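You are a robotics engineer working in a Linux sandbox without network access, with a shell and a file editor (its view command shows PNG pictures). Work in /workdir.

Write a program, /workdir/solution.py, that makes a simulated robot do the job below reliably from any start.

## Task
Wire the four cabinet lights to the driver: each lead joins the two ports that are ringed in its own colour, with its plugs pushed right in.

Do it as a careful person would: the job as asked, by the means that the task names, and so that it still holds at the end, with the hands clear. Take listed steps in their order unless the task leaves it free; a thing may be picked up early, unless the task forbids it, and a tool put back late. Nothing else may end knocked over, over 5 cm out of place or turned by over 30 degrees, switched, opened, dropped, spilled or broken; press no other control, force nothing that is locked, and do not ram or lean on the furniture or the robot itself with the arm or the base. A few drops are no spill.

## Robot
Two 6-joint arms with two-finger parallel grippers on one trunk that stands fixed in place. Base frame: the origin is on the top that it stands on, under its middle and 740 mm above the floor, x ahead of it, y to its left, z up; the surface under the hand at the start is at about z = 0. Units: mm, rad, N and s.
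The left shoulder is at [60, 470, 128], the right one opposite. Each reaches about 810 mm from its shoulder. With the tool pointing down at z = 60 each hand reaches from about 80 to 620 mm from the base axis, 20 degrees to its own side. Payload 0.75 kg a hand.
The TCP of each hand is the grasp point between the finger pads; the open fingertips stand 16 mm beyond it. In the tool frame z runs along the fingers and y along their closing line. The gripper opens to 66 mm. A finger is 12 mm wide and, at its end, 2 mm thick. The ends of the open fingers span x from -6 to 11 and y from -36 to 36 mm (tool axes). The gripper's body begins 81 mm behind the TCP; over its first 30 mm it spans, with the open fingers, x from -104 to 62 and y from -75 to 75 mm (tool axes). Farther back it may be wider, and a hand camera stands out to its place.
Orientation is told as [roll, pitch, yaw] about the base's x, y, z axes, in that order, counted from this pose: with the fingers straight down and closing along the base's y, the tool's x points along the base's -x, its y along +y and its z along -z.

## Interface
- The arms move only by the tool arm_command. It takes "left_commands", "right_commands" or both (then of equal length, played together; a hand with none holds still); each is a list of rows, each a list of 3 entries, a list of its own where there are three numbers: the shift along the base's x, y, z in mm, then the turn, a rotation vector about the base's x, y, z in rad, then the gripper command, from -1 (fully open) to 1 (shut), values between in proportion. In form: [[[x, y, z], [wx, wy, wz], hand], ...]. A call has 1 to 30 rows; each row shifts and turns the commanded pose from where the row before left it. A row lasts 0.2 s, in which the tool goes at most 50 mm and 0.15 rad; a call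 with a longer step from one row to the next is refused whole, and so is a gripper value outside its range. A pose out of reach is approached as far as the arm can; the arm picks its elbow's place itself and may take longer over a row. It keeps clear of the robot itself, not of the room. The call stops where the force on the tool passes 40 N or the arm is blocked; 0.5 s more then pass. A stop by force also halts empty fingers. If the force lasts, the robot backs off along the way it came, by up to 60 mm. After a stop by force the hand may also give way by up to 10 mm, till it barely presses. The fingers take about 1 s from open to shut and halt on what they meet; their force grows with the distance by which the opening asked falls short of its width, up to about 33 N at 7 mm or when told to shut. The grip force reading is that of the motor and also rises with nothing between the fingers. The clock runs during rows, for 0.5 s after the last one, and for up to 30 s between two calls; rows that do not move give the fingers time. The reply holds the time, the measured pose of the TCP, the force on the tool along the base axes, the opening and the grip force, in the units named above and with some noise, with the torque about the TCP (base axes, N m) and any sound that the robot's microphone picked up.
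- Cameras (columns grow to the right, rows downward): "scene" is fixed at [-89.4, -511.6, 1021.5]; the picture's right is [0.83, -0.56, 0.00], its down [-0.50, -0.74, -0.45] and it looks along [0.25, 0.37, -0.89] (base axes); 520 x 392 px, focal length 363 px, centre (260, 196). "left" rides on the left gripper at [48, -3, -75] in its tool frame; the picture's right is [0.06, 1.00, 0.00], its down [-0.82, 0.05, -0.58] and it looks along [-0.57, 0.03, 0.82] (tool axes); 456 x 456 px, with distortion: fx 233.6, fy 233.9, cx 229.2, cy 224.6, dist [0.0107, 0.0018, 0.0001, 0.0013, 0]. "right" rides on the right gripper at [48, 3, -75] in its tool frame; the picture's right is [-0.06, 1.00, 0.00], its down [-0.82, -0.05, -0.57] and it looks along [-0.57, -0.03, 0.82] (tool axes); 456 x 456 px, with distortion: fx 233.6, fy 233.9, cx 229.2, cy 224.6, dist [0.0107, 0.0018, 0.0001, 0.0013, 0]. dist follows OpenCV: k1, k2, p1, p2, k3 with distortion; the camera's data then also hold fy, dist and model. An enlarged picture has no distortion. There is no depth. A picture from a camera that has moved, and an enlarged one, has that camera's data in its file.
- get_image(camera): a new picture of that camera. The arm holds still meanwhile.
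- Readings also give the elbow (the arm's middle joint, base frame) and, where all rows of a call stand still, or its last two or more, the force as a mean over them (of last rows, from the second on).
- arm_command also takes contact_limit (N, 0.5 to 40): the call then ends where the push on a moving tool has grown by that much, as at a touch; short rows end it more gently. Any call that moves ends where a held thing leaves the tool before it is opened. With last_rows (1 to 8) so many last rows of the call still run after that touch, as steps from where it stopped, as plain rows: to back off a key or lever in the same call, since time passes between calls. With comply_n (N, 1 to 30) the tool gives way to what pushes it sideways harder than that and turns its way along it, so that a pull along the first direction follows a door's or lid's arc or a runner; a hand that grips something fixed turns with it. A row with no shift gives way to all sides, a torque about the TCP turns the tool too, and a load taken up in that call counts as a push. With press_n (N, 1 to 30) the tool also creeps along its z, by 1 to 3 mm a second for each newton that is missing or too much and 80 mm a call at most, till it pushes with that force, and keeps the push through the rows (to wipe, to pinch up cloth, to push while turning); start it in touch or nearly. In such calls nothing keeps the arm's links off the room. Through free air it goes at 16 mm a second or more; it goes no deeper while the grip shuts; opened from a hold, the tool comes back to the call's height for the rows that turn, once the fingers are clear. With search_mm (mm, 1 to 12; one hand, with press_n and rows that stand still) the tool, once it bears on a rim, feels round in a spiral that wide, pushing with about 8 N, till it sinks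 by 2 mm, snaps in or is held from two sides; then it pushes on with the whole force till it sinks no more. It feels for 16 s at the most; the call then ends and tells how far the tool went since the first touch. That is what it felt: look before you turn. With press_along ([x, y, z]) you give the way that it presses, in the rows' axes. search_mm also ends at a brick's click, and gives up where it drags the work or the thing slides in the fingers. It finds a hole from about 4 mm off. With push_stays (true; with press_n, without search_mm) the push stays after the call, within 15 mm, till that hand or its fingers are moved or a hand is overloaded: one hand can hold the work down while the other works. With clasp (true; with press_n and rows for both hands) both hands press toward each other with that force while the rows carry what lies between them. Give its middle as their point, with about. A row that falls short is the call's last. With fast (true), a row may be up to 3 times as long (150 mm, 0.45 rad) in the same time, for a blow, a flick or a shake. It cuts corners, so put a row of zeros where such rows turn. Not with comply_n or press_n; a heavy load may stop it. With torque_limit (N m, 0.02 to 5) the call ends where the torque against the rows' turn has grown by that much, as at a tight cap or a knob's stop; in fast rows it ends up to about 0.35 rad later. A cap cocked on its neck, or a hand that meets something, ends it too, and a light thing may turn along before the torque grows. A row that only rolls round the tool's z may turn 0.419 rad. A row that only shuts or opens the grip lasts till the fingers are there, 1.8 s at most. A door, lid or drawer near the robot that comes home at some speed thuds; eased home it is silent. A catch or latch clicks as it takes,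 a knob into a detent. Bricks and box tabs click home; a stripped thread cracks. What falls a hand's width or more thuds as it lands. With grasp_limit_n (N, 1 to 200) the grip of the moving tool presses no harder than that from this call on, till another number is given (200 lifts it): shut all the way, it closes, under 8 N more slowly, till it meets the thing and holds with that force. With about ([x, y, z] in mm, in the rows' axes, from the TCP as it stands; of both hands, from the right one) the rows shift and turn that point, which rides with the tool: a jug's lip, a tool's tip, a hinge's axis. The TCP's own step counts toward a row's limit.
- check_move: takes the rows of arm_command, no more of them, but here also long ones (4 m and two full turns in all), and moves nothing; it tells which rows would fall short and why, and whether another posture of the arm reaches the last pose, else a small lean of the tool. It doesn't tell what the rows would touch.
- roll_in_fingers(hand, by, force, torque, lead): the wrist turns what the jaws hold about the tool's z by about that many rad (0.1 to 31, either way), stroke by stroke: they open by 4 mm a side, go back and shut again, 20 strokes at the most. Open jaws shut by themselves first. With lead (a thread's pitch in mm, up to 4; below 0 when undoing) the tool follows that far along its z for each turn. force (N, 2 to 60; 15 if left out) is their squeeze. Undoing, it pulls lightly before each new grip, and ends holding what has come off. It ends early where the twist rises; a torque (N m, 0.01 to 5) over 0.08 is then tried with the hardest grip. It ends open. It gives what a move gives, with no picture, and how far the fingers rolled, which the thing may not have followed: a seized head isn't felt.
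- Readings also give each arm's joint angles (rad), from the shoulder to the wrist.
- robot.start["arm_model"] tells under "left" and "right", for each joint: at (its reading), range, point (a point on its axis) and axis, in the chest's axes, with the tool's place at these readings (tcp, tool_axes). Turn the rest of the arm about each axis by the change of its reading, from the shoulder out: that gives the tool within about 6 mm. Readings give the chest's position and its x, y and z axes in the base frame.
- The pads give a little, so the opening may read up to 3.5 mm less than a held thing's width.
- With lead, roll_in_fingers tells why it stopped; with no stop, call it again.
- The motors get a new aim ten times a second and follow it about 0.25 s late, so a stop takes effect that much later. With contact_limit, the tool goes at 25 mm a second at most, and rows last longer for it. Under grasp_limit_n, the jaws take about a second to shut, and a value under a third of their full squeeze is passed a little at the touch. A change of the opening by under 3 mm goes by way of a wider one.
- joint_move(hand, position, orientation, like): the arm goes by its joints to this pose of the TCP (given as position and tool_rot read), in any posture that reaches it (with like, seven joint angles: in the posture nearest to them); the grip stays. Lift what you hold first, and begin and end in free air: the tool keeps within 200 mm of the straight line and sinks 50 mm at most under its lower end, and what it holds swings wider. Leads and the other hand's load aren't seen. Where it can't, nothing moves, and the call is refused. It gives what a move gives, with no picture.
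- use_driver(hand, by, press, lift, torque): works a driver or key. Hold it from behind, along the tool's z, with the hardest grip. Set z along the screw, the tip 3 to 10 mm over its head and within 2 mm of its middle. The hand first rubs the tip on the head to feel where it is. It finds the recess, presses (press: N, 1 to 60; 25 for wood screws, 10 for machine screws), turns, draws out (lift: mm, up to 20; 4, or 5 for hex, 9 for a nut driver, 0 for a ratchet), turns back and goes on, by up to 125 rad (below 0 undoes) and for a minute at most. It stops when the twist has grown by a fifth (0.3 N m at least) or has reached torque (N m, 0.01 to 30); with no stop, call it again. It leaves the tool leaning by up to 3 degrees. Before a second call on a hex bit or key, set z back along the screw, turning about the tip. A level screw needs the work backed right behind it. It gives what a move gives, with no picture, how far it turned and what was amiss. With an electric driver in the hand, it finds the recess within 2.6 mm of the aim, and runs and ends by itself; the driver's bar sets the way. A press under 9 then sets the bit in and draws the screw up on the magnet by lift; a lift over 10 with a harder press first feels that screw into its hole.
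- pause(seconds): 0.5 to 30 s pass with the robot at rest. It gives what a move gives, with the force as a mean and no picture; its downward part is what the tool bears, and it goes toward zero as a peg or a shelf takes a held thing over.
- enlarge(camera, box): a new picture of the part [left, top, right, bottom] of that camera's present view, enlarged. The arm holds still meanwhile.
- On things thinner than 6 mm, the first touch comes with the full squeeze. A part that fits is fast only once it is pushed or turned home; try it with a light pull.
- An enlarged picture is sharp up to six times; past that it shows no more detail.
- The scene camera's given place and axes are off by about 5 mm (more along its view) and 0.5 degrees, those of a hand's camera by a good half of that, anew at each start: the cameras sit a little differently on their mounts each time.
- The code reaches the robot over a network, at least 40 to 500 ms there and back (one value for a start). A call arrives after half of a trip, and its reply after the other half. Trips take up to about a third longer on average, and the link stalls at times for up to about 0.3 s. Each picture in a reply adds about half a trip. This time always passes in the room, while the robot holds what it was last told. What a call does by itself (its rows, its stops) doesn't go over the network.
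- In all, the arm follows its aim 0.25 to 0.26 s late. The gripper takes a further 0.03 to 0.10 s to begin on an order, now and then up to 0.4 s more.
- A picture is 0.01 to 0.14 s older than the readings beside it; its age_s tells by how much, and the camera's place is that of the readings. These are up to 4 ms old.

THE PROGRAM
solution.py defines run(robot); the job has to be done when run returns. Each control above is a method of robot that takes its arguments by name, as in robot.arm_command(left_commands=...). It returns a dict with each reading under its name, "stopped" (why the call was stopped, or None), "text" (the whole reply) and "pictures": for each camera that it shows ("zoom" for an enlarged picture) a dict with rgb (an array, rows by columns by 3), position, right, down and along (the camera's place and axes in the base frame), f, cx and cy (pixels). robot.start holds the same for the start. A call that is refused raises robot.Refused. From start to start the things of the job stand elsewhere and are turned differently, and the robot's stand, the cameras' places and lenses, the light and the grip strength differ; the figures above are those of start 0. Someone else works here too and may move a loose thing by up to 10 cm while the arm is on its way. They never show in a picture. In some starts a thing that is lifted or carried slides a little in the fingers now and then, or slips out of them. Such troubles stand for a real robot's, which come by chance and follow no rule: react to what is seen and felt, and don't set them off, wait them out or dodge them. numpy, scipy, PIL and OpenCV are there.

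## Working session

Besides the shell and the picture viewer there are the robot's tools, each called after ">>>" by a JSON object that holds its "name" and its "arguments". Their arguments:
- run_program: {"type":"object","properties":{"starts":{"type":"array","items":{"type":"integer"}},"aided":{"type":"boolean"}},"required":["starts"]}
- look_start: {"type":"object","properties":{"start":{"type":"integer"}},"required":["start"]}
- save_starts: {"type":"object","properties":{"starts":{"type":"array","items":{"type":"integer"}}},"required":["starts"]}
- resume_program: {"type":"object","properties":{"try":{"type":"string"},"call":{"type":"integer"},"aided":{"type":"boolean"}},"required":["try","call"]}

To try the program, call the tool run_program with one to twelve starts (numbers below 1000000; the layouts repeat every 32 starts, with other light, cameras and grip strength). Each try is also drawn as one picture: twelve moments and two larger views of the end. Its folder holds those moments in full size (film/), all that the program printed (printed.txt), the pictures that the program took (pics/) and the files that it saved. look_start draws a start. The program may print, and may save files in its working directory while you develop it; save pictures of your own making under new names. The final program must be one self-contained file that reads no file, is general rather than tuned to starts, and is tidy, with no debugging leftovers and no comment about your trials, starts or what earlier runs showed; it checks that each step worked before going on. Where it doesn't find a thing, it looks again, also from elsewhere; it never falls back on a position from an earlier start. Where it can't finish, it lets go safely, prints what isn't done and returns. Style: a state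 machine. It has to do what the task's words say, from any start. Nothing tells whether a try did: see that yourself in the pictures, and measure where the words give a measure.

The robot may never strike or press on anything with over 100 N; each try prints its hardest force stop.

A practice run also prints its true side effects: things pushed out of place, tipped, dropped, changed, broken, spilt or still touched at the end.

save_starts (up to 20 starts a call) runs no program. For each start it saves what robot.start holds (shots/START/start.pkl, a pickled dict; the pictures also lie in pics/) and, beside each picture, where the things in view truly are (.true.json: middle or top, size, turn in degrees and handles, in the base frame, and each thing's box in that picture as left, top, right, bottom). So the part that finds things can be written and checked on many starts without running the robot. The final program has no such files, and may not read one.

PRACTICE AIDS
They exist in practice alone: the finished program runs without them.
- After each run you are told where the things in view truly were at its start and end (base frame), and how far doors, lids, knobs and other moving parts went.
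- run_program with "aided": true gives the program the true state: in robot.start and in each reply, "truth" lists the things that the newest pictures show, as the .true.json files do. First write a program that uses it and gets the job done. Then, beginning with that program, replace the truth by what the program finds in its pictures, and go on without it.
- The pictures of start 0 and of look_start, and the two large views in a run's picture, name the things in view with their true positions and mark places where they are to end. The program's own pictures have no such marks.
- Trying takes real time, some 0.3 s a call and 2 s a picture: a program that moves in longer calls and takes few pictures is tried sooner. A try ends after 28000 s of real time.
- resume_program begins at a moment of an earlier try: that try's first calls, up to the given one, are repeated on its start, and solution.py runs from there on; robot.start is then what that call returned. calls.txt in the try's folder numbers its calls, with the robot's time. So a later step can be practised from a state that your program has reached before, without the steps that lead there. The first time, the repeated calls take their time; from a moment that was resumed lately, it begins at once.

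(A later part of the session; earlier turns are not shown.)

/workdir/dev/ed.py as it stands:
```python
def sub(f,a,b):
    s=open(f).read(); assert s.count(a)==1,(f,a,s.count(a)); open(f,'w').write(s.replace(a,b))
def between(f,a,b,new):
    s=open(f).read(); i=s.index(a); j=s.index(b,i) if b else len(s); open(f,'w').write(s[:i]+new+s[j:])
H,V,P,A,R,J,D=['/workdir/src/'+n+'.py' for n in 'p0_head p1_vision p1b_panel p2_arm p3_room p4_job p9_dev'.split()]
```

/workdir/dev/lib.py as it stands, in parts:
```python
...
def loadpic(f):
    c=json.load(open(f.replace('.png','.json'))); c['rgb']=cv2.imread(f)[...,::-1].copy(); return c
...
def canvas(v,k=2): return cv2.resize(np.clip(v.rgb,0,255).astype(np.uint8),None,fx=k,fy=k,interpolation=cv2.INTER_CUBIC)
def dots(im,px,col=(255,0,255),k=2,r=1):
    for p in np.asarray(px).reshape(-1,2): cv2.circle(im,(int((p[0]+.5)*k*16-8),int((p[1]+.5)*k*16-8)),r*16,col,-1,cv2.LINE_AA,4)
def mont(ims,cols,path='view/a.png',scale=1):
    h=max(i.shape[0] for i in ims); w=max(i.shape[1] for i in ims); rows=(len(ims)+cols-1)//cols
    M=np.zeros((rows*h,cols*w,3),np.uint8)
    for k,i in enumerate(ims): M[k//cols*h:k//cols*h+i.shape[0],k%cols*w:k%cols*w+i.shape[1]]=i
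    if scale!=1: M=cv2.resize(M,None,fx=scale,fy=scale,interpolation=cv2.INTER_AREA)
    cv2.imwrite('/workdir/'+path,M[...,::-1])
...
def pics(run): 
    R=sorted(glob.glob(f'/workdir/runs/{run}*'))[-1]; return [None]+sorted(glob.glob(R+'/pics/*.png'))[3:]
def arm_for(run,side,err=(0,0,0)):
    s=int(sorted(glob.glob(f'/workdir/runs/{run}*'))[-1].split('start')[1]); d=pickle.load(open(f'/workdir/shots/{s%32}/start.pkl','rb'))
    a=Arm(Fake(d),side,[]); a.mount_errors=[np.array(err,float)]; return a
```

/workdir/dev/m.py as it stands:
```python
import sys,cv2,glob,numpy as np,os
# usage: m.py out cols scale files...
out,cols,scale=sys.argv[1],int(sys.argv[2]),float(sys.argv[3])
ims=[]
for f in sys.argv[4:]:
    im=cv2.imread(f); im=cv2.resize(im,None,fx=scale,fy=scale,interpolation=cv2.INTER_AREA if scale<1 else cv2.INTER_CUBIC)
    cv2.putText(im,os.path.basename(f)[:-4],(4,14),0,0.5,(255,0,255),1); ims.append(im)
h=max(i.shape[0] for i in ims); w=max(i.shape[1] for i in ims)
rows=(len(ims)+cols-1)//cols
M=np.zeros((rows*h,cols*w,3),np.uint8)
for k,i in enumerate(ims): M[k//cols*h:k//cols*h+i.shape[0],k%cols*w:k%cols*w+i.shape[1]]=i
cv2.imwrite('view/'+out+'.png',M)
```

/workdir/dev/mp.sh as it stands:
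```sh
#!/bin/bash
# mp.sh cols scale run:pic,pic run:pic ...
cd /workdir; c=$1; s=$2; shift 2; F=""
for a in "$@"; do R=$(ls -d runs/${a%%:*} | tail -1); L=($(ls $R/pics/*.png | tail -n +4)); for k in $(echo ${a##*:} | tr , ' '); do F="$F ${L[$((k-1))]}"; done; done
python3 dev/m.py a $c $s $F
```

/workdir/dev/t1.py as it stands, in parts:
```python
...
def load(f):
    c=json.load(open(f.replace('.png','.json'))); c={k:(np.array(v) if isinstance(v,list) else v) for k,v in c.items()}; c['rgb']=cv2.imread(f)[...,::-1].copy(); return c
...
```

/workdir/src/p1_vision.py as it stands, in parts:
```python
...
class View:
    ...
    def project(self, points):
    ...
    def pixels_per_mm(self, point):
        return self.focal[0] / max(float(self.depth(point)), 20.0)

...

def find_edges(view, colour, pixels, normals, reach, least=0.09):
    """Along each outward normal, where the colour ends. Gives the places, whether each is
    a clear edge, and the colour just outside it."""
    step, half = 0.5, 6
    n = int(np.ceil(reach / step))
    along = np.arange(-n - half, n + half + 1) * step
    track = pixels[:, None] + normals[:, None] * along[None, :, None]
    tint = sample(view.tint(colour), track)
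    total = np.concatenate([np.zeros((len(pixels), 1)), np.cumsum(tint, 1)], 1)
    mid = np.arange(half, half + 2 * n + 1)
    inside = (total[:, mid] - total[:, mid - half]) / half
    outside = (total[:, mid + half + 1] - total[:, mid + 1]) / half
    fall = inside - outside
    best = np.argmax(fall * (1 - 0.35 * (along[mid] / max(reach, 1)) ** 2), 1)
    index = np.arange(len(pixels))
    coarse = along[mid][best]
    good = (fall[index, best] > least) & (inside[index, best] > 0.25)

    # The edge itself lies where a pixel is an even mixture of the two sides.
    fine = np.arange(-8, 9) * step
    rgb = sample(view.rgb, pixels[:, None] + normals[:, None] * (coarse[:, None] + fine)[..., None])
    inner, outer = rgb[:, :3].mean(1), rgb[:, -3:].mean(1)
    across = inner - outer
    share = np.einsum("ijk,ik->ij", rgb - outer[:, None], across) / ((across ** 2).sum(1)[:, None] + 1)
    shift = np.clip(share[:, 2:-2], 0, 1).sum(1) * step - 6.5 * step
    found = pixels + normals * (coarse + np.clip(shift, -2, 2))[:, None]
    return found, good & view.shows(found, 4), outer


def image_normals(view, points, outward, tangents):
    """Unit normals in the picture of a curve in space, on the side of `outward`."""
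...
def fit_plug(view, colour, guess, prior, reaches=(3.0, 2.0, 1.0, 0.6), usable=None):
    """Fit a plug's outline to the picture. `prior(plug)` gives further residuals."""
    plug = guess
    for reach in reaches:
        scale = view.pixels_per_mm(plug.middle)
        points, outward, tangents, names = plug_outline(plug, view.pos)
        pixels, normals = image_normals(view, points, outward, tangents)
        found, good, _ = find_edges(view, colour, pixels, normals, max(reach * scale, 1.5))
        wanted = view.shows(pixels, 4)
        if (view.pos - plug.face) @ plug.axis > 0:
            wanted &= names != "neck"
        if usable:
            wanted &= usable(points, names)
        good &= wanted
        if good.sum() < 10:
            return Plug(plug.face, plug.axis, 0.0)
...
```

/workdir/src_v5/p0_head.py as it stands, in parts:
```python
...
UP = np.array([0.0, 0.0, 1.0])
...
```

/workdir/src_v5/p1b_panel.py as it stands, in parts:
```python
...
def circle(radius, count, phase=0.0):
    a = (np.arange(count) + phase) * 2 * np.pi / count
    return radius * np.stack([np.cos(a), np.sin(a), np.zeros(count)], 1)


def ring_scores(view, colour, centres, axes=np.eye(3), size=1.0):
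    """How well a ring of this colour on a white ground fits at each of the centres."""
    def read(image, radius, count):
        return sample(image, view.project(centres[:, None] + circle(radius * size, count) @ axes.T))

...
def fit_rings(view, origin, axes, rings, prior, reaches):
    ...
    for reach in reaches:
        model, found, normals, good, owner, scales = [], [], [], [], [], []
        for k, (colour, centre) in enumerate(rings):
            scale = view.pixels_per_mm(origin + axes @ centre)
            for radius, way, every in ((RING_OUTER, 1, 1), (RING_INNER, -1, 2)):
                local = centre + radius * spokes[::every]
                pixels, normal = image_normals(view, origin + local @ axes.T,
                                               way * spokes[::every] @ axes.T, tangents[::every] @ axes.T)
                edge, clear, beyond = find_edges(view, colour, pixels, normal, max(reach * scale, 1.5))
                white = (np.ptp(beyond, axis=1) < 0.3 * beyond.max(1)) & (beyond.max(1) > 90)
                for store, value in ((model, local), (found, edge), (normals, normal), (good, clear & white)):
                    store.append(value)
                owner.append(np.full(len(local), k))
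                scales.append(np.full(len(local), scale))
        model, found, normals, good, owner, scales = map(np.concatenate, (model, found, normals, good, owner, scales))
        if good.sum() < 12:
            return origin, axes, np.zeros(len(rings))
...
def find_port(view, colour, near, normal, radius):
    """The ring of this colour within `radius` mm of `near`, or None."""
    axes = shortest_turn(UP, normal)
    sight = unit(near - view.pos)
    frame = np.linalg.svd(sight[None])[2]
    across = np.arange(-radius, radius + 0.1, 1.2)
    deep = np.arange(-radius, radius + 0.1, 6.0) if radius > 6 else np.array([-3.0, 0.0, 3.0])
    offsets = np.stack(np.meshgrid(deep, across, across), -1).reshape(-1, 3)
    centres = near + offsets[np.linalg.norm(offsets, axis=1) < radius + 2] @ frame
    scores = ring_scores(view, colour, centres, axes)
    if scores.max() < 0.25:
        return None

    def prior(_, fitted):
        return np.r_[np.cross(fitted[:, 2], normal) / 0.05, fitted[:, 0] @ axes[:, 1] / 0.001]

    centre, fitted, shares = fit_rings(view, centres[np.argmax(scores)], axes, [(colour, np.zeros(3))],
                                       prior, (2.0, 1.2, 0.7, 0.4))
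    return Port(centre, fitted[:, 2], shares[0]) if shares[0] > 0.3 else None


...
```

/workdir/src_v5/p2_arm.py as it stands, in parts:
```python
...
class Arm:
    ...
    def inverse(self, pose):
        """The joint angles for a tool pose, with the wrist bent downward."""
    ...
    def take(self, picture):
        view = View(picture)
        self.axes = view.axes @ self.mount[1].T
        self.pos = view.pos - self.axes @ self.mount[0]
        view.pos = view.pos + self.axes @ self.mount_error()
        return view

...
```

```bash
cd /workdir; dev/mp.sh 4 0.7 024_start10:85,201,193,203 024_start5:84 024_start8:32 024_start2:218,207; cat > dev/zs.py <<'E'
E
ls runs/024_start10/film; ls runs | tail -3; ls runs/024_start10/pics | tail -3
```

```text
00_0s.png
01_33s.png
02_62s.png
03_100s.png
04_132s.png
05_193s.png
06_245s.png
07_336s.png
08_420s.png
09_585s.png
10_688s.png
11_770s.png
024_start5
024_start8
024_start9
688_left.png
689_zoom.json
689_zoom.png
```

View /workdir/view/a.png

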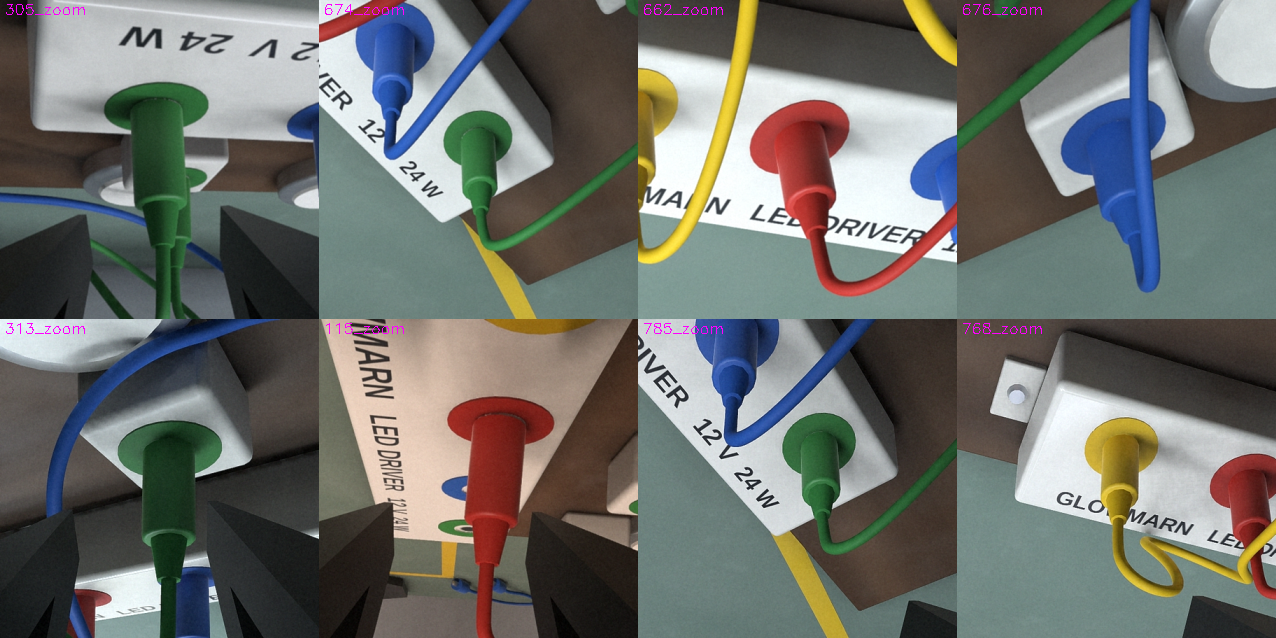

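```bash
cd /workdir; ls shots/0 shots/0/pics; head -c 900 shots/0/pics/000_scene.true.json
```

```text
shots/0:
pics
start.pkl

shots/0/pics:
000_left.json
000_left.png
000_left.true.json
000_right.json
000_right.png
000_right.true.json
000_scene.json
000_scene.png
000_scene.true.json
{"time_s": 0.0, "things": [{"name": "red light lead", "centre": [321.0, 550.0, 3.0], "corners": [[295.0, 609.0, 2.0], [314.0, 467.0, 6.0], [352.0, 474.0, 6.0], [333.0, 611.0, 2.0]], "top_z": 7.0, "box": [185, 48, 214, 72]}, {"name": "red barrel plug", "centre": [315.0, 446.0, 7.0], "size": [13.0, 13.0, 44.0], "yaw": -53.0, "tilt": 90, "foot_top_z": [0.0, 13.0]}, {"name": "red barrel plug", "centre": [356.0, 454.0, 7.0], "size": [13.0, 13.0, 44.0], "yaw": -165.0, "tilt": 90, "foot_top_z": [0.0, 13.0]}, {"name": "yellow light lead", "centre": [242.0, 593.0, 3.0], "corners": [[215.0, 655.0, 2.0], [221.0, 496.0, 6.0], [279.0, 534.0, 6.0], [256.0, 653.0, 2.0]], "top_z": 7.0, "box": [161, 49, 190, 77]}, {"name": "yellow barrel plug", "centre": [217.0, 475.0, 6.0], "size": [13.0, 13.0, 44.0], "yaw": -10.0, "tilt": 90, "foot_top_z": [-1.0, 14.0]}, {"name": "yellow barrel plug", "centre": [278.0,
```

```bash
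cd /workdir; sed -n 249,262p runs/024_start9/printed.txt | cut -c1-330; cat > dev/t26.py <<'E'
exec(open('/workdir/dev/lib.py').read())
a=arm_for('024_start9','right'); P=pics('024_start9')
for k in (115,116,117,122,127,128,129):
    a.take(loadpic(P[k])); print(k,a.pos,a.axes[:,2],a.inverse(a.pose))
E
python3 dev/t26.py
```

```text
== choose t464 pic125 right blue 7
== find t464 pic125 right blue 7
   mount [array([-1.6, -2.5,  1.6])] 3
   spot blue [Plug([376.8  -7.4   5.5] brg -43 dip -6 q0.96)]
== approach t470 pic127 right blue 7
   again Plug([374.7  -6.6   8. ] brg -39 dip -5 q0.76) tool [346.1 -27.9 121.2]
    angle 0
== grasp t479 pic128 right blue 7
   again Plug([373.6  -5.4   6. ] brg -34 dip 8 q0.81) tool [371.3  11.7  55.1]
      r t482 n7 [373.7  12.8  54.6] F [0.7 2.  3.1] gap 27.1 q5 1.94 ['stopped in row 7 (right hand): the arm was blocked; the commanded pose is now the measured one']
Setback: a move of the right arm ended early
== recover t482 pic129 right blue 7
      r t483 n7 [372.6  11.2  50.3] F [-0.9 -2.  -2.5] gap 27.1 q5 1.94 ['right hand out of reach, approached as far as the arm can: row 1 (row 1: joint 2, 3 at its end (1 is at the sh']
Setback: a move of the right arm ended early
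115 [356.02 -15.46  87.95] [-0.01 -0.03 -1.  ] [ 1.    0.75  0.88 -0.01  1.53 -1.1 ]
116 [351.69 -10.85  47.07] [-0.01  0.03 -1.  ] [ 1.    0.74  1.04  0.02  1.34 -1.21]
117 [355.43 -13.06  24.63] [-0.15  0.19 -0.97] [ 0.91  0.73  1.16  0.25  1.2  -1.39]
122 [355.66 -14.87  23.49] [-0.31  0.39 -0.87] [ 0.81  0.72  1.25  0.57  1.15 -1.67]
127 [368.11 -47.69 195.84] [ 0.09 -0.19 -0.98] [ 1.01  0.87  0.3  -0.2   2.08 -0.51]
128 [346.1  -27.89 121.25] [ 0.03 -0.31 -0.95] [ 1.06  1.    0.32 -0.2   2.07 -1.41]
129 [371.26  11.71  55.13] [-0.01 -0.1  -0.99] [ 1.01  1.11  0.32 -0.05  1.81 -1.42]
```

```bash
cd /workdir; cat > dev/pushstat.py <<'E'
import re,glob,sys,numpy as np
ok=[];bad=[]
for R in sorted(glob.glob('/workdir/runs/%s_*'%sys.argv[1])):
    L=open(R+'/printed.txt').read().split('\n')
    H=[i for i,l in enumerate(L) if l.startswith('== ')]
    for a,b,c in zip(H,H[1:],H[2:]):
        if L[b].startswith('== push'):
            ins=[re.search(r'q([\d.]+) off along (\S+) across (\S+) h (\S+).* ang (\S+)',l) for l in L[a:b]]; ins=[[float(x) for x in m.groups()] for m in ins if m]
            P=[re.match(r'\s+push \[(.*?)\] F (\S+)',l) for l in L[b:c]]; P=[([float(x) for x in m[1].split()],float(m[2])) for m in P if m]
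            snap=any('snap\']' in l for l in L[b:c]) or not P
            (ok if snap else bad).append((R.split('start')[1],L[b].split()[-1],len(ins),ins[-1],len(P),max([p[1] for p in P],default=0),round(P[0][0][2]-P[-1][0][2],1) if P else 0))
print(len(ok),'max F',np.sort([o[5] for o in ok])); print('steps',np.bincount([o[4] for o in ok]),'inserts',np.bincount([o[2] for o in ok]))
print('h',np.sort([o[3][3] for o in ok])); print('along',np.percentile([o[3][1] for o in ok],[0,10,50,90,100]),'across',np.percentile([o[3][2] for o in ok],[0,10,50,90,100])); print('slant',np.sort([int(o[3][4]) for o in ok]))
for b in bad: print(b)
E
python3 dev/pushstat.py 024;  p(){ sed -n "$2,$3p" runs/024_start$1/printed.txt | grep -v mount | sed -E 's/ +/ /g; s/\[ /[/g; s/held \[[^]]*\]//' | cut -c1-125; echo; }; p 11 152 182; p 3 120 142
```

```text
73 max F [ 8.3  9.7 10.  10.2 10.3 10.4 10.4 10.5 10.5 10.6 10.6 10.7 10.7 10.8
 10.8 10.8 10.9 10.9 11.  11.  11.  11.  11.1 11.1 11.1 11.3 11.3 11.4
 11.4 11.4 11.4 11.6 11.7 11.7 11.8 11.9 11.9 12.  12.1 12.1 12.1 12.2
 12.2 12.2 12.3 12.4 12.6 12.6 12.6 12.7 12.7 12.7 12.7 12.7 12.7 12.7
 12.9 13.  13.  13.5 13.6 13.9 14.1 14.2 14.6 14.9 15.1 15.2 16.  16.1
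 16.1 17.9 22.9]
steps [ 0  0  3 17 24 12  8  5  1  2  1] inserts [ 0  1 32 30  7  2  1]
h [-5.4 -4.8 -4.7 -4.5 -4.1 -4.  -3.9 -3.9 -3.8 -3.8 -3.7 -3.7 -3.6 -3.6
 -3.6 -3.6 -3.6 -3.5 -3.5 -3.5 -3.5 -3.4 -3.4 -3.4 -3.3 -3.3 -3.3 -3.3
 -3.3 -3.3 -3.3 -3.2 -3.2 -3.2 -3.2 -3.2 -3.2 -3.2 -3.2 -3.1 -3.1 -3.1
 -3.1 -3.1 -3.1 -3.1 -3.1 -3.1 -3.1 -3.1 -3.1 -3.  -3.  -3.  -3.  -3.
 -3.  -3.  -2.9 -2.9 -2.9 -2.9 -2.9 -2.9 -2.9 -2.8 -2.8 -2.8 -2.8 -2.8
 -2.7 -2.7 -2.7]
along [-4.2  -2.68 -1.2  -0.1   0.6 ] across [-0.5 -0.1  0.1  0.2  0.8]
slant [23 24 24 25 26 26 26 28 28 29 30 30 30 31 31 32 32 32 33 33 34 35 35 36
 36 36 36 36 36 36 37 37 37 37 38 38 38 38 38 38 38 38 38 38 39 39 39 39
 39 39 39 39 39 39 39 39 39 39 39 40 40 40 40 40 40 41 41 41 41 41 42 43
 51]
('12', '5', 3, [0.44, -0.9, 0.2, -2.9, 37.1], 8, 25.3, 2.7)
('2', '6', 2, [0.33, -0.6, 1.1, -2.8, 41.2], 12, 25.3, 0.2)
('2', '6', 5, [0.39, -1.2, 0.5, -2.7, 40.0], 10, 24.8, 0.1)
('5', '6', 2, [0.44, -1.2, 0.7, -3.7, 41.2], 8, 25.9, 5.7)
('8', '7', 2, [0.35, -3.3, -0.1, -3.2, 26.7], 11, 26.0, 4.4)
 again Plug([531.9 -389.7 9.1] brg 119 dip 0 q0.67) tool [542.7 -410.2 16.4]
 again Plug([531.8 -389.9 9.3] brg 119 dip -0 q0.73) tool [542.6 -410.5 16.6]
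 grip  ang 33.0 ahead 7.4 q0.85 True
== carry t358 pic84 right green 6
 grip  ang 39.9 ahead 7.0 q0.75 True
== align t368 pic85 right green 6
 port [443.9 -72.8 38.4] q0.87 off along -8.9 across 0.9 h 43.1 az -50  ang 39.9 ahead 7.0 q0.75
 port [445.1 -73.6 38.7] q0.57 off along -2.3 across 2.3 h 19.0 az -50  ang 39.9 ahead 7.5 q0.70
 port [445.4 -74. 38.8] q0.37 off along 0.8 across 0.9 h 0.9 az -50  ang 39.8 ahead 7.8 q0.74
== insert t378 pic88 right green 6
 port [445.4 -74. 38.8] q0.37 off along -0.6 across -0.1 h -2.3 az -50  ang 39.7 ahead 7.9 q0.83
 port [445.4 -74. 38.8] q0.37 off along -0.5 across 0.2 h -2.0 az -50  ang 39.6 ahead 7.9 q0.89
 port [446. -74.3 38.7] q0.33 off along -1.4 across 1.1 h -2.4 az -50  ang 39.5 ahead 8.0 q0.83
 port [446. -74.3 38.7] q0.33 off along -1.3 across 1.1 h -2.2 az -50  ang 39.4 ahead 7.9 q0.81
 port [446. -74.3 38.7] q0.33 off along -1.2 across 1.3 h -2.4 az -50  ang 39.3 ahead 7.9 q0.85
 port [446. -74.3 38.7] q0.33 off along -1.3 across 1.0 h -2.4 az -50  ang 39.2 ahead 7.9 q0.88
 port [446. -74.3 38.7] q0.33 off along -1.6 across 1.3 h -2.3 az -50  ang 39.2 ahead 7.9 q0.86
 port [446. -74.3 38.7] q0.33 off along -1.4 across 0.9 h -2.4 az -50  ang 39.1 ahead 7.9 q0.95
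 port [446. -74.3 38.7] q0.33 off along -1.5 across 0.7 h -2.5 az -50  ang 39.0 ahead 7.9 q0.87
 port [446. -74.3 38.7] q0.33 off along -1.3 across 0.7 h -2.5 az -50  ang 38.9 ahead 7.9 q0.78
Setback: the green plug didn't find its hole
== recover t398 pic98 right green 6
 grip  ang 35.2 ahead 7.2 q0.90 True
== carry t402 pic99 right green 6
 r t405 n17 [462.4 -89.4 217.4] F [17.1 9.5 1.5] gap 11.6 q5 1.91 ['right hand out of reach, approached as far as the arm can
Setback: a move of the right arm ended early
== recover t405 pic99 right green 6
 grip  ang 35.7 ahead 7.1 q0.79 True
== survey t405 pic100 right green 6
 panel (array([400.4, -27.5, 2.7]), -72, 'yrbgrygb')
== carry t411 pic101 right green 6

== carry t331 pic94 right green 6
 grip  ang 31.3 ahead 6.2 q0.75 True
== align t342 pic95 right green 6
 port [290.4 -45.4 16.5] q0.78 off along 17.7 across 20.1 h 44.8 az -60  ang 31.3 ahead 6.2 q0.75
 port [279.8 -44.4 14.8] q0.56 off along 6.6 across 6.4 h 20.6 az -60  ang 31.3 ahead 6.3 q0.88
 port [279.8 -44.4 14.8] q0.56 off along 0.8 across -1.6 h 3.2 az -60  ang 31.3 ahead 6.2 q0.76
 port [279.8 -44.4 14.8] q0.56 off along 0.3 across -1.9 h 3.6 az -60  ang 31.3 ahead 6.2 q0.89
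 port [279.8 -44.4 14.8] q0.56 off along 0.1 across -2.8 h 3.3 az -60  ang 31.2 ahead 6.3 q0.80
== insert t358 pic100 right green 6
 port [279.8 -44.4 14.8] q0.56 off along -1.4 across 0.2 h 0.3 az -60  ang 31.2 ahead 6.4 q0.85
 port [279.8 -44.4 14.8] q0.56 off along -1.3 across 0.6 h -0.0 az -60  ang 31.1 ahead 6.4 q0.85
 port [279.8 -44.4 14.8] q0.56 off along -1.6 across 0.8 h 0.0 az -60  ang 31.1 ahead 6.4 q0.86
 port [279.8 -44.4 14.8] q0.56 off along -1.2 across 1.1 h 0.2 az -60  ang 31.0 ahead 6.4 q0.90
 port [279.8 -44.4 14.8] q0.56 off along -1.5 across 0.9 h 0.0 az -60  ang 31.0 ahead 6.4 q0.82
 port [279.8 -44.4 14.8] q0.56 off along -1.1 across 1.0 h -0.1 az -60  ang 30.9 ahead 6.4 q0.82
 port [279.8 -44.4 14.8] q0.56 off along -1.7 across 1.3 h 0.1 az -60  ang 30.9 ahead 6.4 q0.90
 port [279.8 -44.4 14.8] q0.56 off along -1.9 across 1.1 h 0.1 az -60  ang 30.8 ahead 6.4 q0.85
 port [279.8 -44.4 14.8] q0.56 off along -1.8 across 1.0 h 0.2 az -60  ang 30.8 ahead 6.4 q0.80
 port [279.8 -44.4 14.8] q0.56 off along -1.2 across -0.3 h 0.2 az -60  ang 30.8 ahead 6.4 q0.85
Setback: the green plug didn't find its hole
== recover t379 pic110 right green 6
 grip  ang 30.5 ahead 5.8 q0.82 True
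== carry t382 pic111 right green 6
```

```bash
cd /workdir; dev/mp.sh 4 0.7 024_start11:87,88,89,97 024_start3:97,98,100,109 024_start5:70,72,73,74
```

```text
(no output)
```

View /workdir/view/a.png

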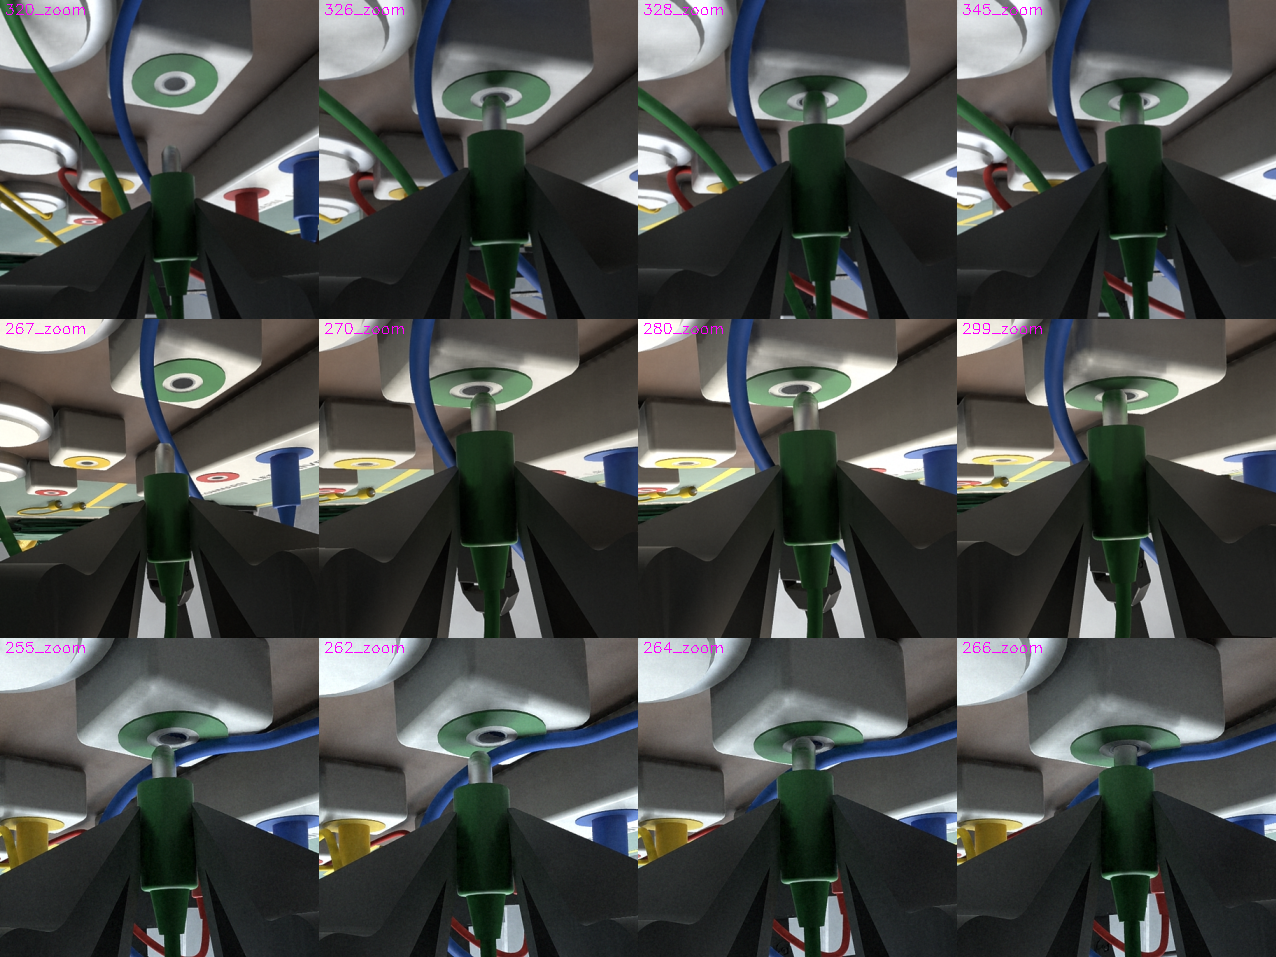

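```bash
cd /workdir; cat > dev/portset.py <<'E'
import re,glob,pickle,sys,json,numpy as np
out=[]
for R in sorted(glob.glob('/workdir/runs/%s_*'%sys.argv[1]),key=lambda r:int(r.split('start')[1])):
    L=open(R+'/printed.txt').read().split('\n'); P=[None]+sorted(glob.glob(R+'/pics/*.png'))[3:]
    heads=[(i,re.match(r'== (\w+) t(\d+) pic(\d+) (\w+) (\w+) (\w+)',l)) for i,l in enumerate(L) if l.startswith('== ')]
    prev=None; mount={}
    for (i,m),(j,m2) in zip(heads,heads[1:]):
        for l in L[i:j]:
            a=re.match(r'   mount \[array\(\[(.*?)\]',l)
            if a and m[1]!='scout': mount.setdefault(m[4],[]).append([float(x) for x in a[1].split(',')])
        if m[1] not in('align','insert'): prev=None; continue
        ag=[re.match(r'    port \[(.*?)\] q([\d.]+) off along (\S+) across (\S+) h (\S+) az (\S+) held \[(.*?)\] ang (\S+) ahead \S+ q(\S+)',l) for l in L[i:j]]; ag=[a for a in ag if a]
        if int(m2[3])-int(m[3])!=len(ag): continue
        for k,a in enumerate(ag):
            c=[float(x) for x in a[1].split()]
            out.append(dict(run=R.split('/')[-1],pic=int(m[3])+k+1,f=P[int(m[3])+k+1],colour=m[5],side=m[4],state=m[1],k=k,centre=c,prev=prev,q=float(a[2]),off=[float(a[n]) for n in(3,4,5)],az=float(a[6]),face=[float(x) for x in a[7].split()],ang=float(a[8]),hq=float(a[9]),err=np.median(mount.get(m[4],[[0,0,0]]),0),stale=prev==c))
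            prev=c
pickle.dump(out,open('/workdir/dev/ports_%s.pkl'%sys.argv[1],'wb')); print(len(out),sum(o['stale'] for o in out))
E
python3 dev/portset.py 024; cat > dev/t27.py <<'E'
exec(open('/workdir/dev/lib.py').read())
S=pickle.load(open('/workdir/dev/ports_024.pkl','rb')); ims=[]; arms={}
for s in [s for s in S if s['prev'] and (s['stale'] or s['q']<0.4)]:
    a=arms.setdefault((s['run'],s['side']),None) or arm_for(s['run'],s['side']); arms[s['run'],s['side']]=a; a.mount_errors=[s['err']]
    v=a.take(loadpic(s['f'])); near=np.array(s['prev'])
    cs=near+np.stack(np.meshgrid(*[np.arange(-4,4.1,1.)]*3),-1).reshape(-1,3); sc=ring_scores(v,s['colour'],cs)
    p=find_port(v,s['colour'],near,UP,6)
    print(s['run'][9:],s['pic'],s['colour'][0],'stale' if s['stale'] else '     ','score %.2f'%sc.max(),p and 'q%.2f %s'%(p.quality,p.centre-near))
E
python3 dev/t27.py
```

```text
584 53
0 71 b stale score 0.82 q0.61 [-0.01 -0.01  0.04]
0 85 g       score 0.55 q0.31 [ 0.66 -0.68  0.63]
0 86 g       score 0.59 q0.43 [-0.19  0.29 -0.27]
0 87 g       score 0.52 q0.39 [-0.13  0.33  0.33]
0 88 g stale score 0.43 None
0 89 g stale score 0.43 None
0 90 g stale score 0.46 None
0 91 g stale score 0.55 None
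1 74 g       score 0.51 q0.48 [ 2.77 -0.75  0.61]
1 77 g stale score 0.48 None
1 79 g       score 0.49 q0.37 [ 0.32  0.31 -0.14]
1 80 g stale score 0.49 None
1 81 g stale score 0.48 None
1 82 g stale score 0.46 None
2 71 g stale score 0.46 None
2 73 g       score 0.56 q0.33 [-0.15  0.    0.34]
2 74 g stale score 0.47 None
2 75 g stale score 0.46 None
2 87 g       score 0.45 q0.44 [-0.86  0.21  0.22]
2 145 b stale score 0.70 q0.67 [ 0.   -0.02 -0.02]
3 98 g stale score 0.32 None
3 99 g stale score 0.40 None
3 100 g stale score 0.33 None
3 101 g stale score 0.24 None
3 102 g stale score 0.25 None
3 103 g stale score 0.25 None
3 104 g stale score 0.27 None
3 105 g stale score 0.24 None
3 106 g stale score 0.26 None
3 107 g stale score 0.25 None
3 108 g stale score 0.25 None
3 109 g stale score 0.25 None
3 110 g stale score 0.26 None
3 118 g       score 0.24 None
3 119 g stale score 0.19 None
3 120 g stale score 0.18 None
3 121 g stale score 0.19 None
3 122 g stale score 0.19 None
3 123 g stale score 0.19 None
4 72 g       score 0.50 q0.39 [ 0.65 -0.16  0.34]
4 73 g stale score 0.52 None
8 80 g stale score 0.58 None
8 81 g stale score 0.58 None
8 82 g stale score 0.56 None
8 83 g stale score 0.55 None
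8 84 g stale score 0.55 None
8 85 g stale score 0.54 None
8 86 g stale score 0.50 None
8 128 b       score 0.43 q0.35 [ 0.92 -1.24  0.49]
8 129 b       score 0.44 q0.35 [ 0.05 -0.37  0.06]
9 79 g       score 0.58 None
9 80 g stale score 0.59 None
9 81 g       score 0.58 None
9 82 g       score 0.58 None
9 83 g stale score 0.55 None
10 68 g stale score 0.50 None
10 69 g stale score 0.50 None
11 88 g       score 0.49 q0.31 [ 0.2  -0.3   0.06]
11 89 g stale score 0.44 None
11 90 g stale score 0.42 None
11 91 g       score 0.41 None
11 92 g stale score 0.42 None
11 93 g stale score 0.42 None
11 94 g stale score 0.41 None
11 95 g stale score 0.43 None
11 96 g stale score 0.43 None
11 97 g stale score 0.43 None
11 98 g stale score 0.40 None
12 55 y       score 0.42 q0.39 [ 0.1  -0.06 -0.58]
12 106 g       score 0.53 q0.39 [ 0.45 -1.1   0.29]
12 107 g stale score 0.51 None
```

```bash
cd /workdir; cat > dev/t28.py <<'E'
exec(open('/workdir/dev/lib.py').read())
S=pickle.load(open('/workdir/dev/ports_024.pkl','rb')); ims=[]
for s in [s for s in S if (s['run'][9:],s['pic']) in [('0',89),('1',80),('3',101),('8',82),('9',80),('11',89),('3',120),('10',68)]]:
    a=arm_for(s['run'],s['side'],s['err']); v=a.take(loadpic(s['f'])); near=np.array(s['prev']); col=s['colour']
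    cs=near+np.stack(np.meshgrid(*[np.arange(-4,4.1,1.)]*3),-1).reshape(-1,3); sc=ring_scores(v,col,cs); c=cs[sc.argmax()]
    k=3; im=canvas(v,k); sp=circle(1,36); scale=v.pixels_per_mm(c)
    for radius,way,every in ((13,1,1),(6.1,-1,2)):
        px,n=image_normals(v,c+radius*sp[::every],way*sp[::every],np.cross(UP,sp)[::every]); e,clear,bey=find_edges(v,col,px,n,1.2*scale)
        grey=np.ptp(bey,axis=1)<0.3*bey.max(1); light=bey.max(1)>90
        dots(im,px,(0,0,0),k,1); dots(im,e[clear&grey&light],(255,0,255),k,3); dots(im,e[clear&grey&~light],(255,255,0),k,3); dots(im,e[clear&~grey],(255,0,0),k,3); dots(im,e[~clear],(0,0,255),k,3)
    p=(v.project(c)*k).astype(int); ims.append(im[max(p[1]-160,0):p[1]+160,max(p[0]-300,0):p[0]+300])
mont(ims,2)
E
python3 dev/t28.py
```

```text
(no output)
```

View /workdir/view/a.png

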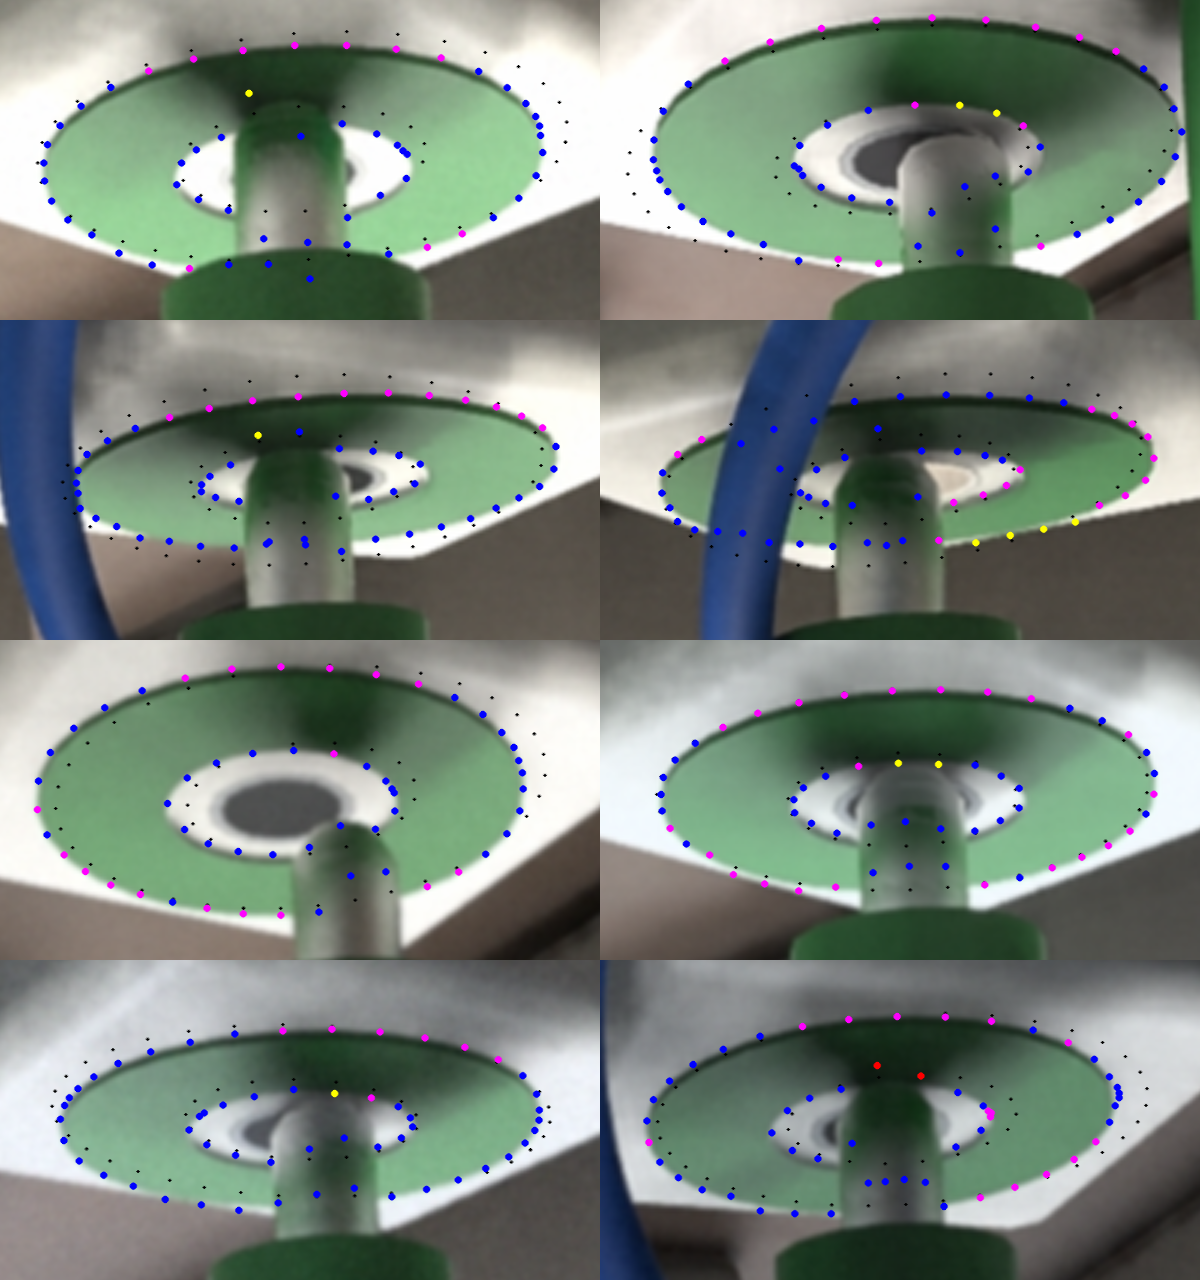

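```bash
cd /workdir; PYTHONPATH=dev python3 - <<'E'
from ed import *
sub(V,'''def find_edges(view, colour, pixels, normals, reach, least=0.09):
    """Along each outward normal, where the colour ends. Gives the places, whether each is
    a clear edge, and the colour just outside it."""''','''def find_edges(view, colour, pixels, normals, reach, least_tint):
    """Along each outward normal, where the colour ends. Gives the places, whether each is
    a clear edge, and the colour just outside it."""''')
sub(V,'good = (fall[index, best] > least) & (inside[index, best] > 0.25)','good = (fall[index, best] > min(0.09, 0.6 * least_tint)) & (inside[index, best] > least_tint)')
sub(V,'found, good, _ = find_edges(view, colour, pixels, normals, max(reach * scale, 1.5))','found, good, _ = find_edges(view, colour, pixels, normals, max(reach * scale, 1.5), 0.25)')
sub(P,'find_edges(view, colour, pixels, normal, max(reach * scale, 1.5))','find_edges(view, colour, pixels, normal, max(reach * scale, 1.5), 0.12)')
sub(P,'if scores.max() < 0.25:','if scores.max() < (0.25 if radius > 12 else 0.12):')
E
python3 dev/t27.py | awk '{printf "%s | ", $0; if (NR%2==0) print ""}' | sed 's/score //g'
```

```text
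0 71 b stale 0.82 q0.61 [-0.01 -0.01  0.04] | 0 85 g       0.55 q0.72 [ 0.32 -0.17  0.32] | 
0 86 g       0.59 q0.76 [-0.43  0.67 -0.49] | 0 87 g       0.52 q0.72 [-0.41  0.76  0.09] | 
0 88 g stale 0.43 q0.67 [-0.07  0.48 -0.67] | 0 89 g stale 0.43 q0.65 [-0.08  0.58 -0.65] | 
0 90 g stale 0.46 q0.69 [ 0.01  0.27 -0.54] | 0 91 g stale 0.55 q0.76 [ 0.02  0.59 -0.61] | 
1 74 g       0.51 q0.59 [ 2.78 -0.76  0.61] | 1 77 g stale 0.48 q0.65 [ 1.37  0.1  -0.33] | 
1 79 g       0.49 q0.69 [-0.27  1.04 -0.62] | 1 80 g stale 0.49 q0.74 [-0.21  0.44 -0.21] | 
1 81 g stale 0.48 q0.70 [-0.04  0.4  -0.35] | 1 82 g stale 0.46 q0.67 [-0.01  0.19 -0.23] | 
2 71 g stale 0.46 q0.67 [-0.55  0.65  0.87] | 2 73 g       0.56 q0.78 [-0.44  0.33  0.05] | 
2 74 g stale 0.47 q0.69 [-0.78  1.31 -0.57] | 2 75 g stale 0.46 q0.69 [-0.82  1.37 -0.82] | 
2 87 g       0.45 q0.57 [-0.77  0.17  0.26] | 2 145 b stale 0.70 q0.67 [-0.01 -0.   -0.02] | 
3 98 g stale 0.32 q0.54 [-1.5   1.46  0.96] | 3 99 g stale 0.40 q0.56 [-1.45  1.51  1.3 ] | 
3 100 g stale 0.33 q0.56 [-1.51  1.68  0.98] | 3 101 g stale 0.24 q0.65 [-1.62  1.19  1.63] | 
3 102 g stale 0.25 q0.61 [-1.01  0.65  1.68] | 3 103 g stale 0.25 q0.65 [-1.6   1.21  1.48] | 
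3 104 g stale 0.27 q0.65 [-1.27  1.04  1.72] | 3 105 g stale 0.24 q0.65 [-1.68  1.26  1.52] | 
3 106 g stale 0.26 q0.59 [-1.19  0.6   1.53] | 3 107 g stale 0.25 q0.63 [-1.45  1.17  1.58] | 
3 108 g stale 0.25 q0.65 [-1.49  1.16  1.63] | 3 109 g stale 0.25 q0.63 [-0.92  0.42  2.2 ] | 
3 110 g stale 0.26 q0.63 [-2.02  1.35  1.67] | 3 118 g       0.24 q0.56 [-0.13  0.05  0.27] | 
3 119 g stale 0.19 q0.48 [-0.18  0.22  0.24] | 3 120 g stale 0.18 q0.43 [-0.05  0.12  0.27] | 
3 121 g stale 0.19 q0.46 [-0.2   0.08  0.25] | 3 122 g stale 0.19 q0.46 [-0.16 -0.09  0.21] | 
3 123 g stale 0.19 q0.52 [-0.55  0.43  0.53] | 4 72 g       0.50 q0.65 [0.33 0.34 0.09] | 
4 73 g stale 0.52 q0.61 [ 0.26 -0.12 -0.08] | 8 80 g stale 0.58 q0.76 [ 0.58 -0.04  0.06] | 
8 81 g stale 0.58 q0.80 [ 0.72 -0.11  0.08] | 8 82 g stale 0.56 q0.74 [ 0.72 -0.08 -0.12] | 
8 83 g stale 0.55 q0.70 [0.96 0.17 0.23] | 8 84 g stale 0.55 q0.67 [ 0.74 -0.04  0.08] | 
8 85 g stale 0.54 q0.67 [ 1.01 -0.01  0.39] | 8 86 g stale 0.50 q0.67 [ 1.01 -0.03  0.16] | 
8 128 b       0.43 q0.50 [ 0.36 -0.26  0.29] | 8 129 b       0.44 q0.48 [-0.53  0.67 -0.14] | 
9 79 g       0.58 q0.65 [-0.09  0.23  0.04] | 9 80 g stale 0.59 q0.63 [-1.65  2.7  -1.39] | 
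9 81 g       0.58 q0.65 [-1.7   2.69 -1.4 ] | 9 82 g       0.58 q0.65 [-0.17  0.67 -0.61] | 
9 83 g stale 0.55 q0.61 [-0.47  0.85 -0.45] | 10 68 g stale 0.50 q0.65 [ 0.58 -0.57  0.2 ] | 
10 69 g stale 0.50 q0.67 [ 0.33 -0.48  0.03] | 11 88 g       0.49 q0.61 [ 0.22 -0.3   0.08] | 
11 89 g stale 0.44 q0.61 [ 0.34 -0.14 -0.39] | 11 90 g stale 0.42 q0.59 [ 0.03 -0.09 -0.17] | 
11 91 g       0.41 q0.65 [ 0.27  0.09 -0.39] | 11 92 g stale 0.42 q0.59 [-0.48  0.36 -0.11] | 
11 93 g stale 0.42 q0.59 [-0.2   0.17 -0.29] | 11 94 g stale 0.41 q0.65 [-0.31  0.15 -0.17] | 
11 95 g stale 0.43 q0.63 [-0.4   0.63 -0.12] | 11 96 g stale 0.43 q0.67 [-0.24  0.17 -0.18] | 
11 97 g stale 0.43 q0.63 [-0.32  0.25 -0.27] | 11 98 g stale 0.40 q0.59 [-0.28  0.31 -0.31] | 
12 55 y       0.42 q0.41 [ 0.13 -0.02 -0.58] | 12 106 g       0.53 q0.76 [ 0.3  -0.91  0.15] | 
12 107 g stale 0.51 q0.74 [-0.22 -0.11  0.21] | 
```

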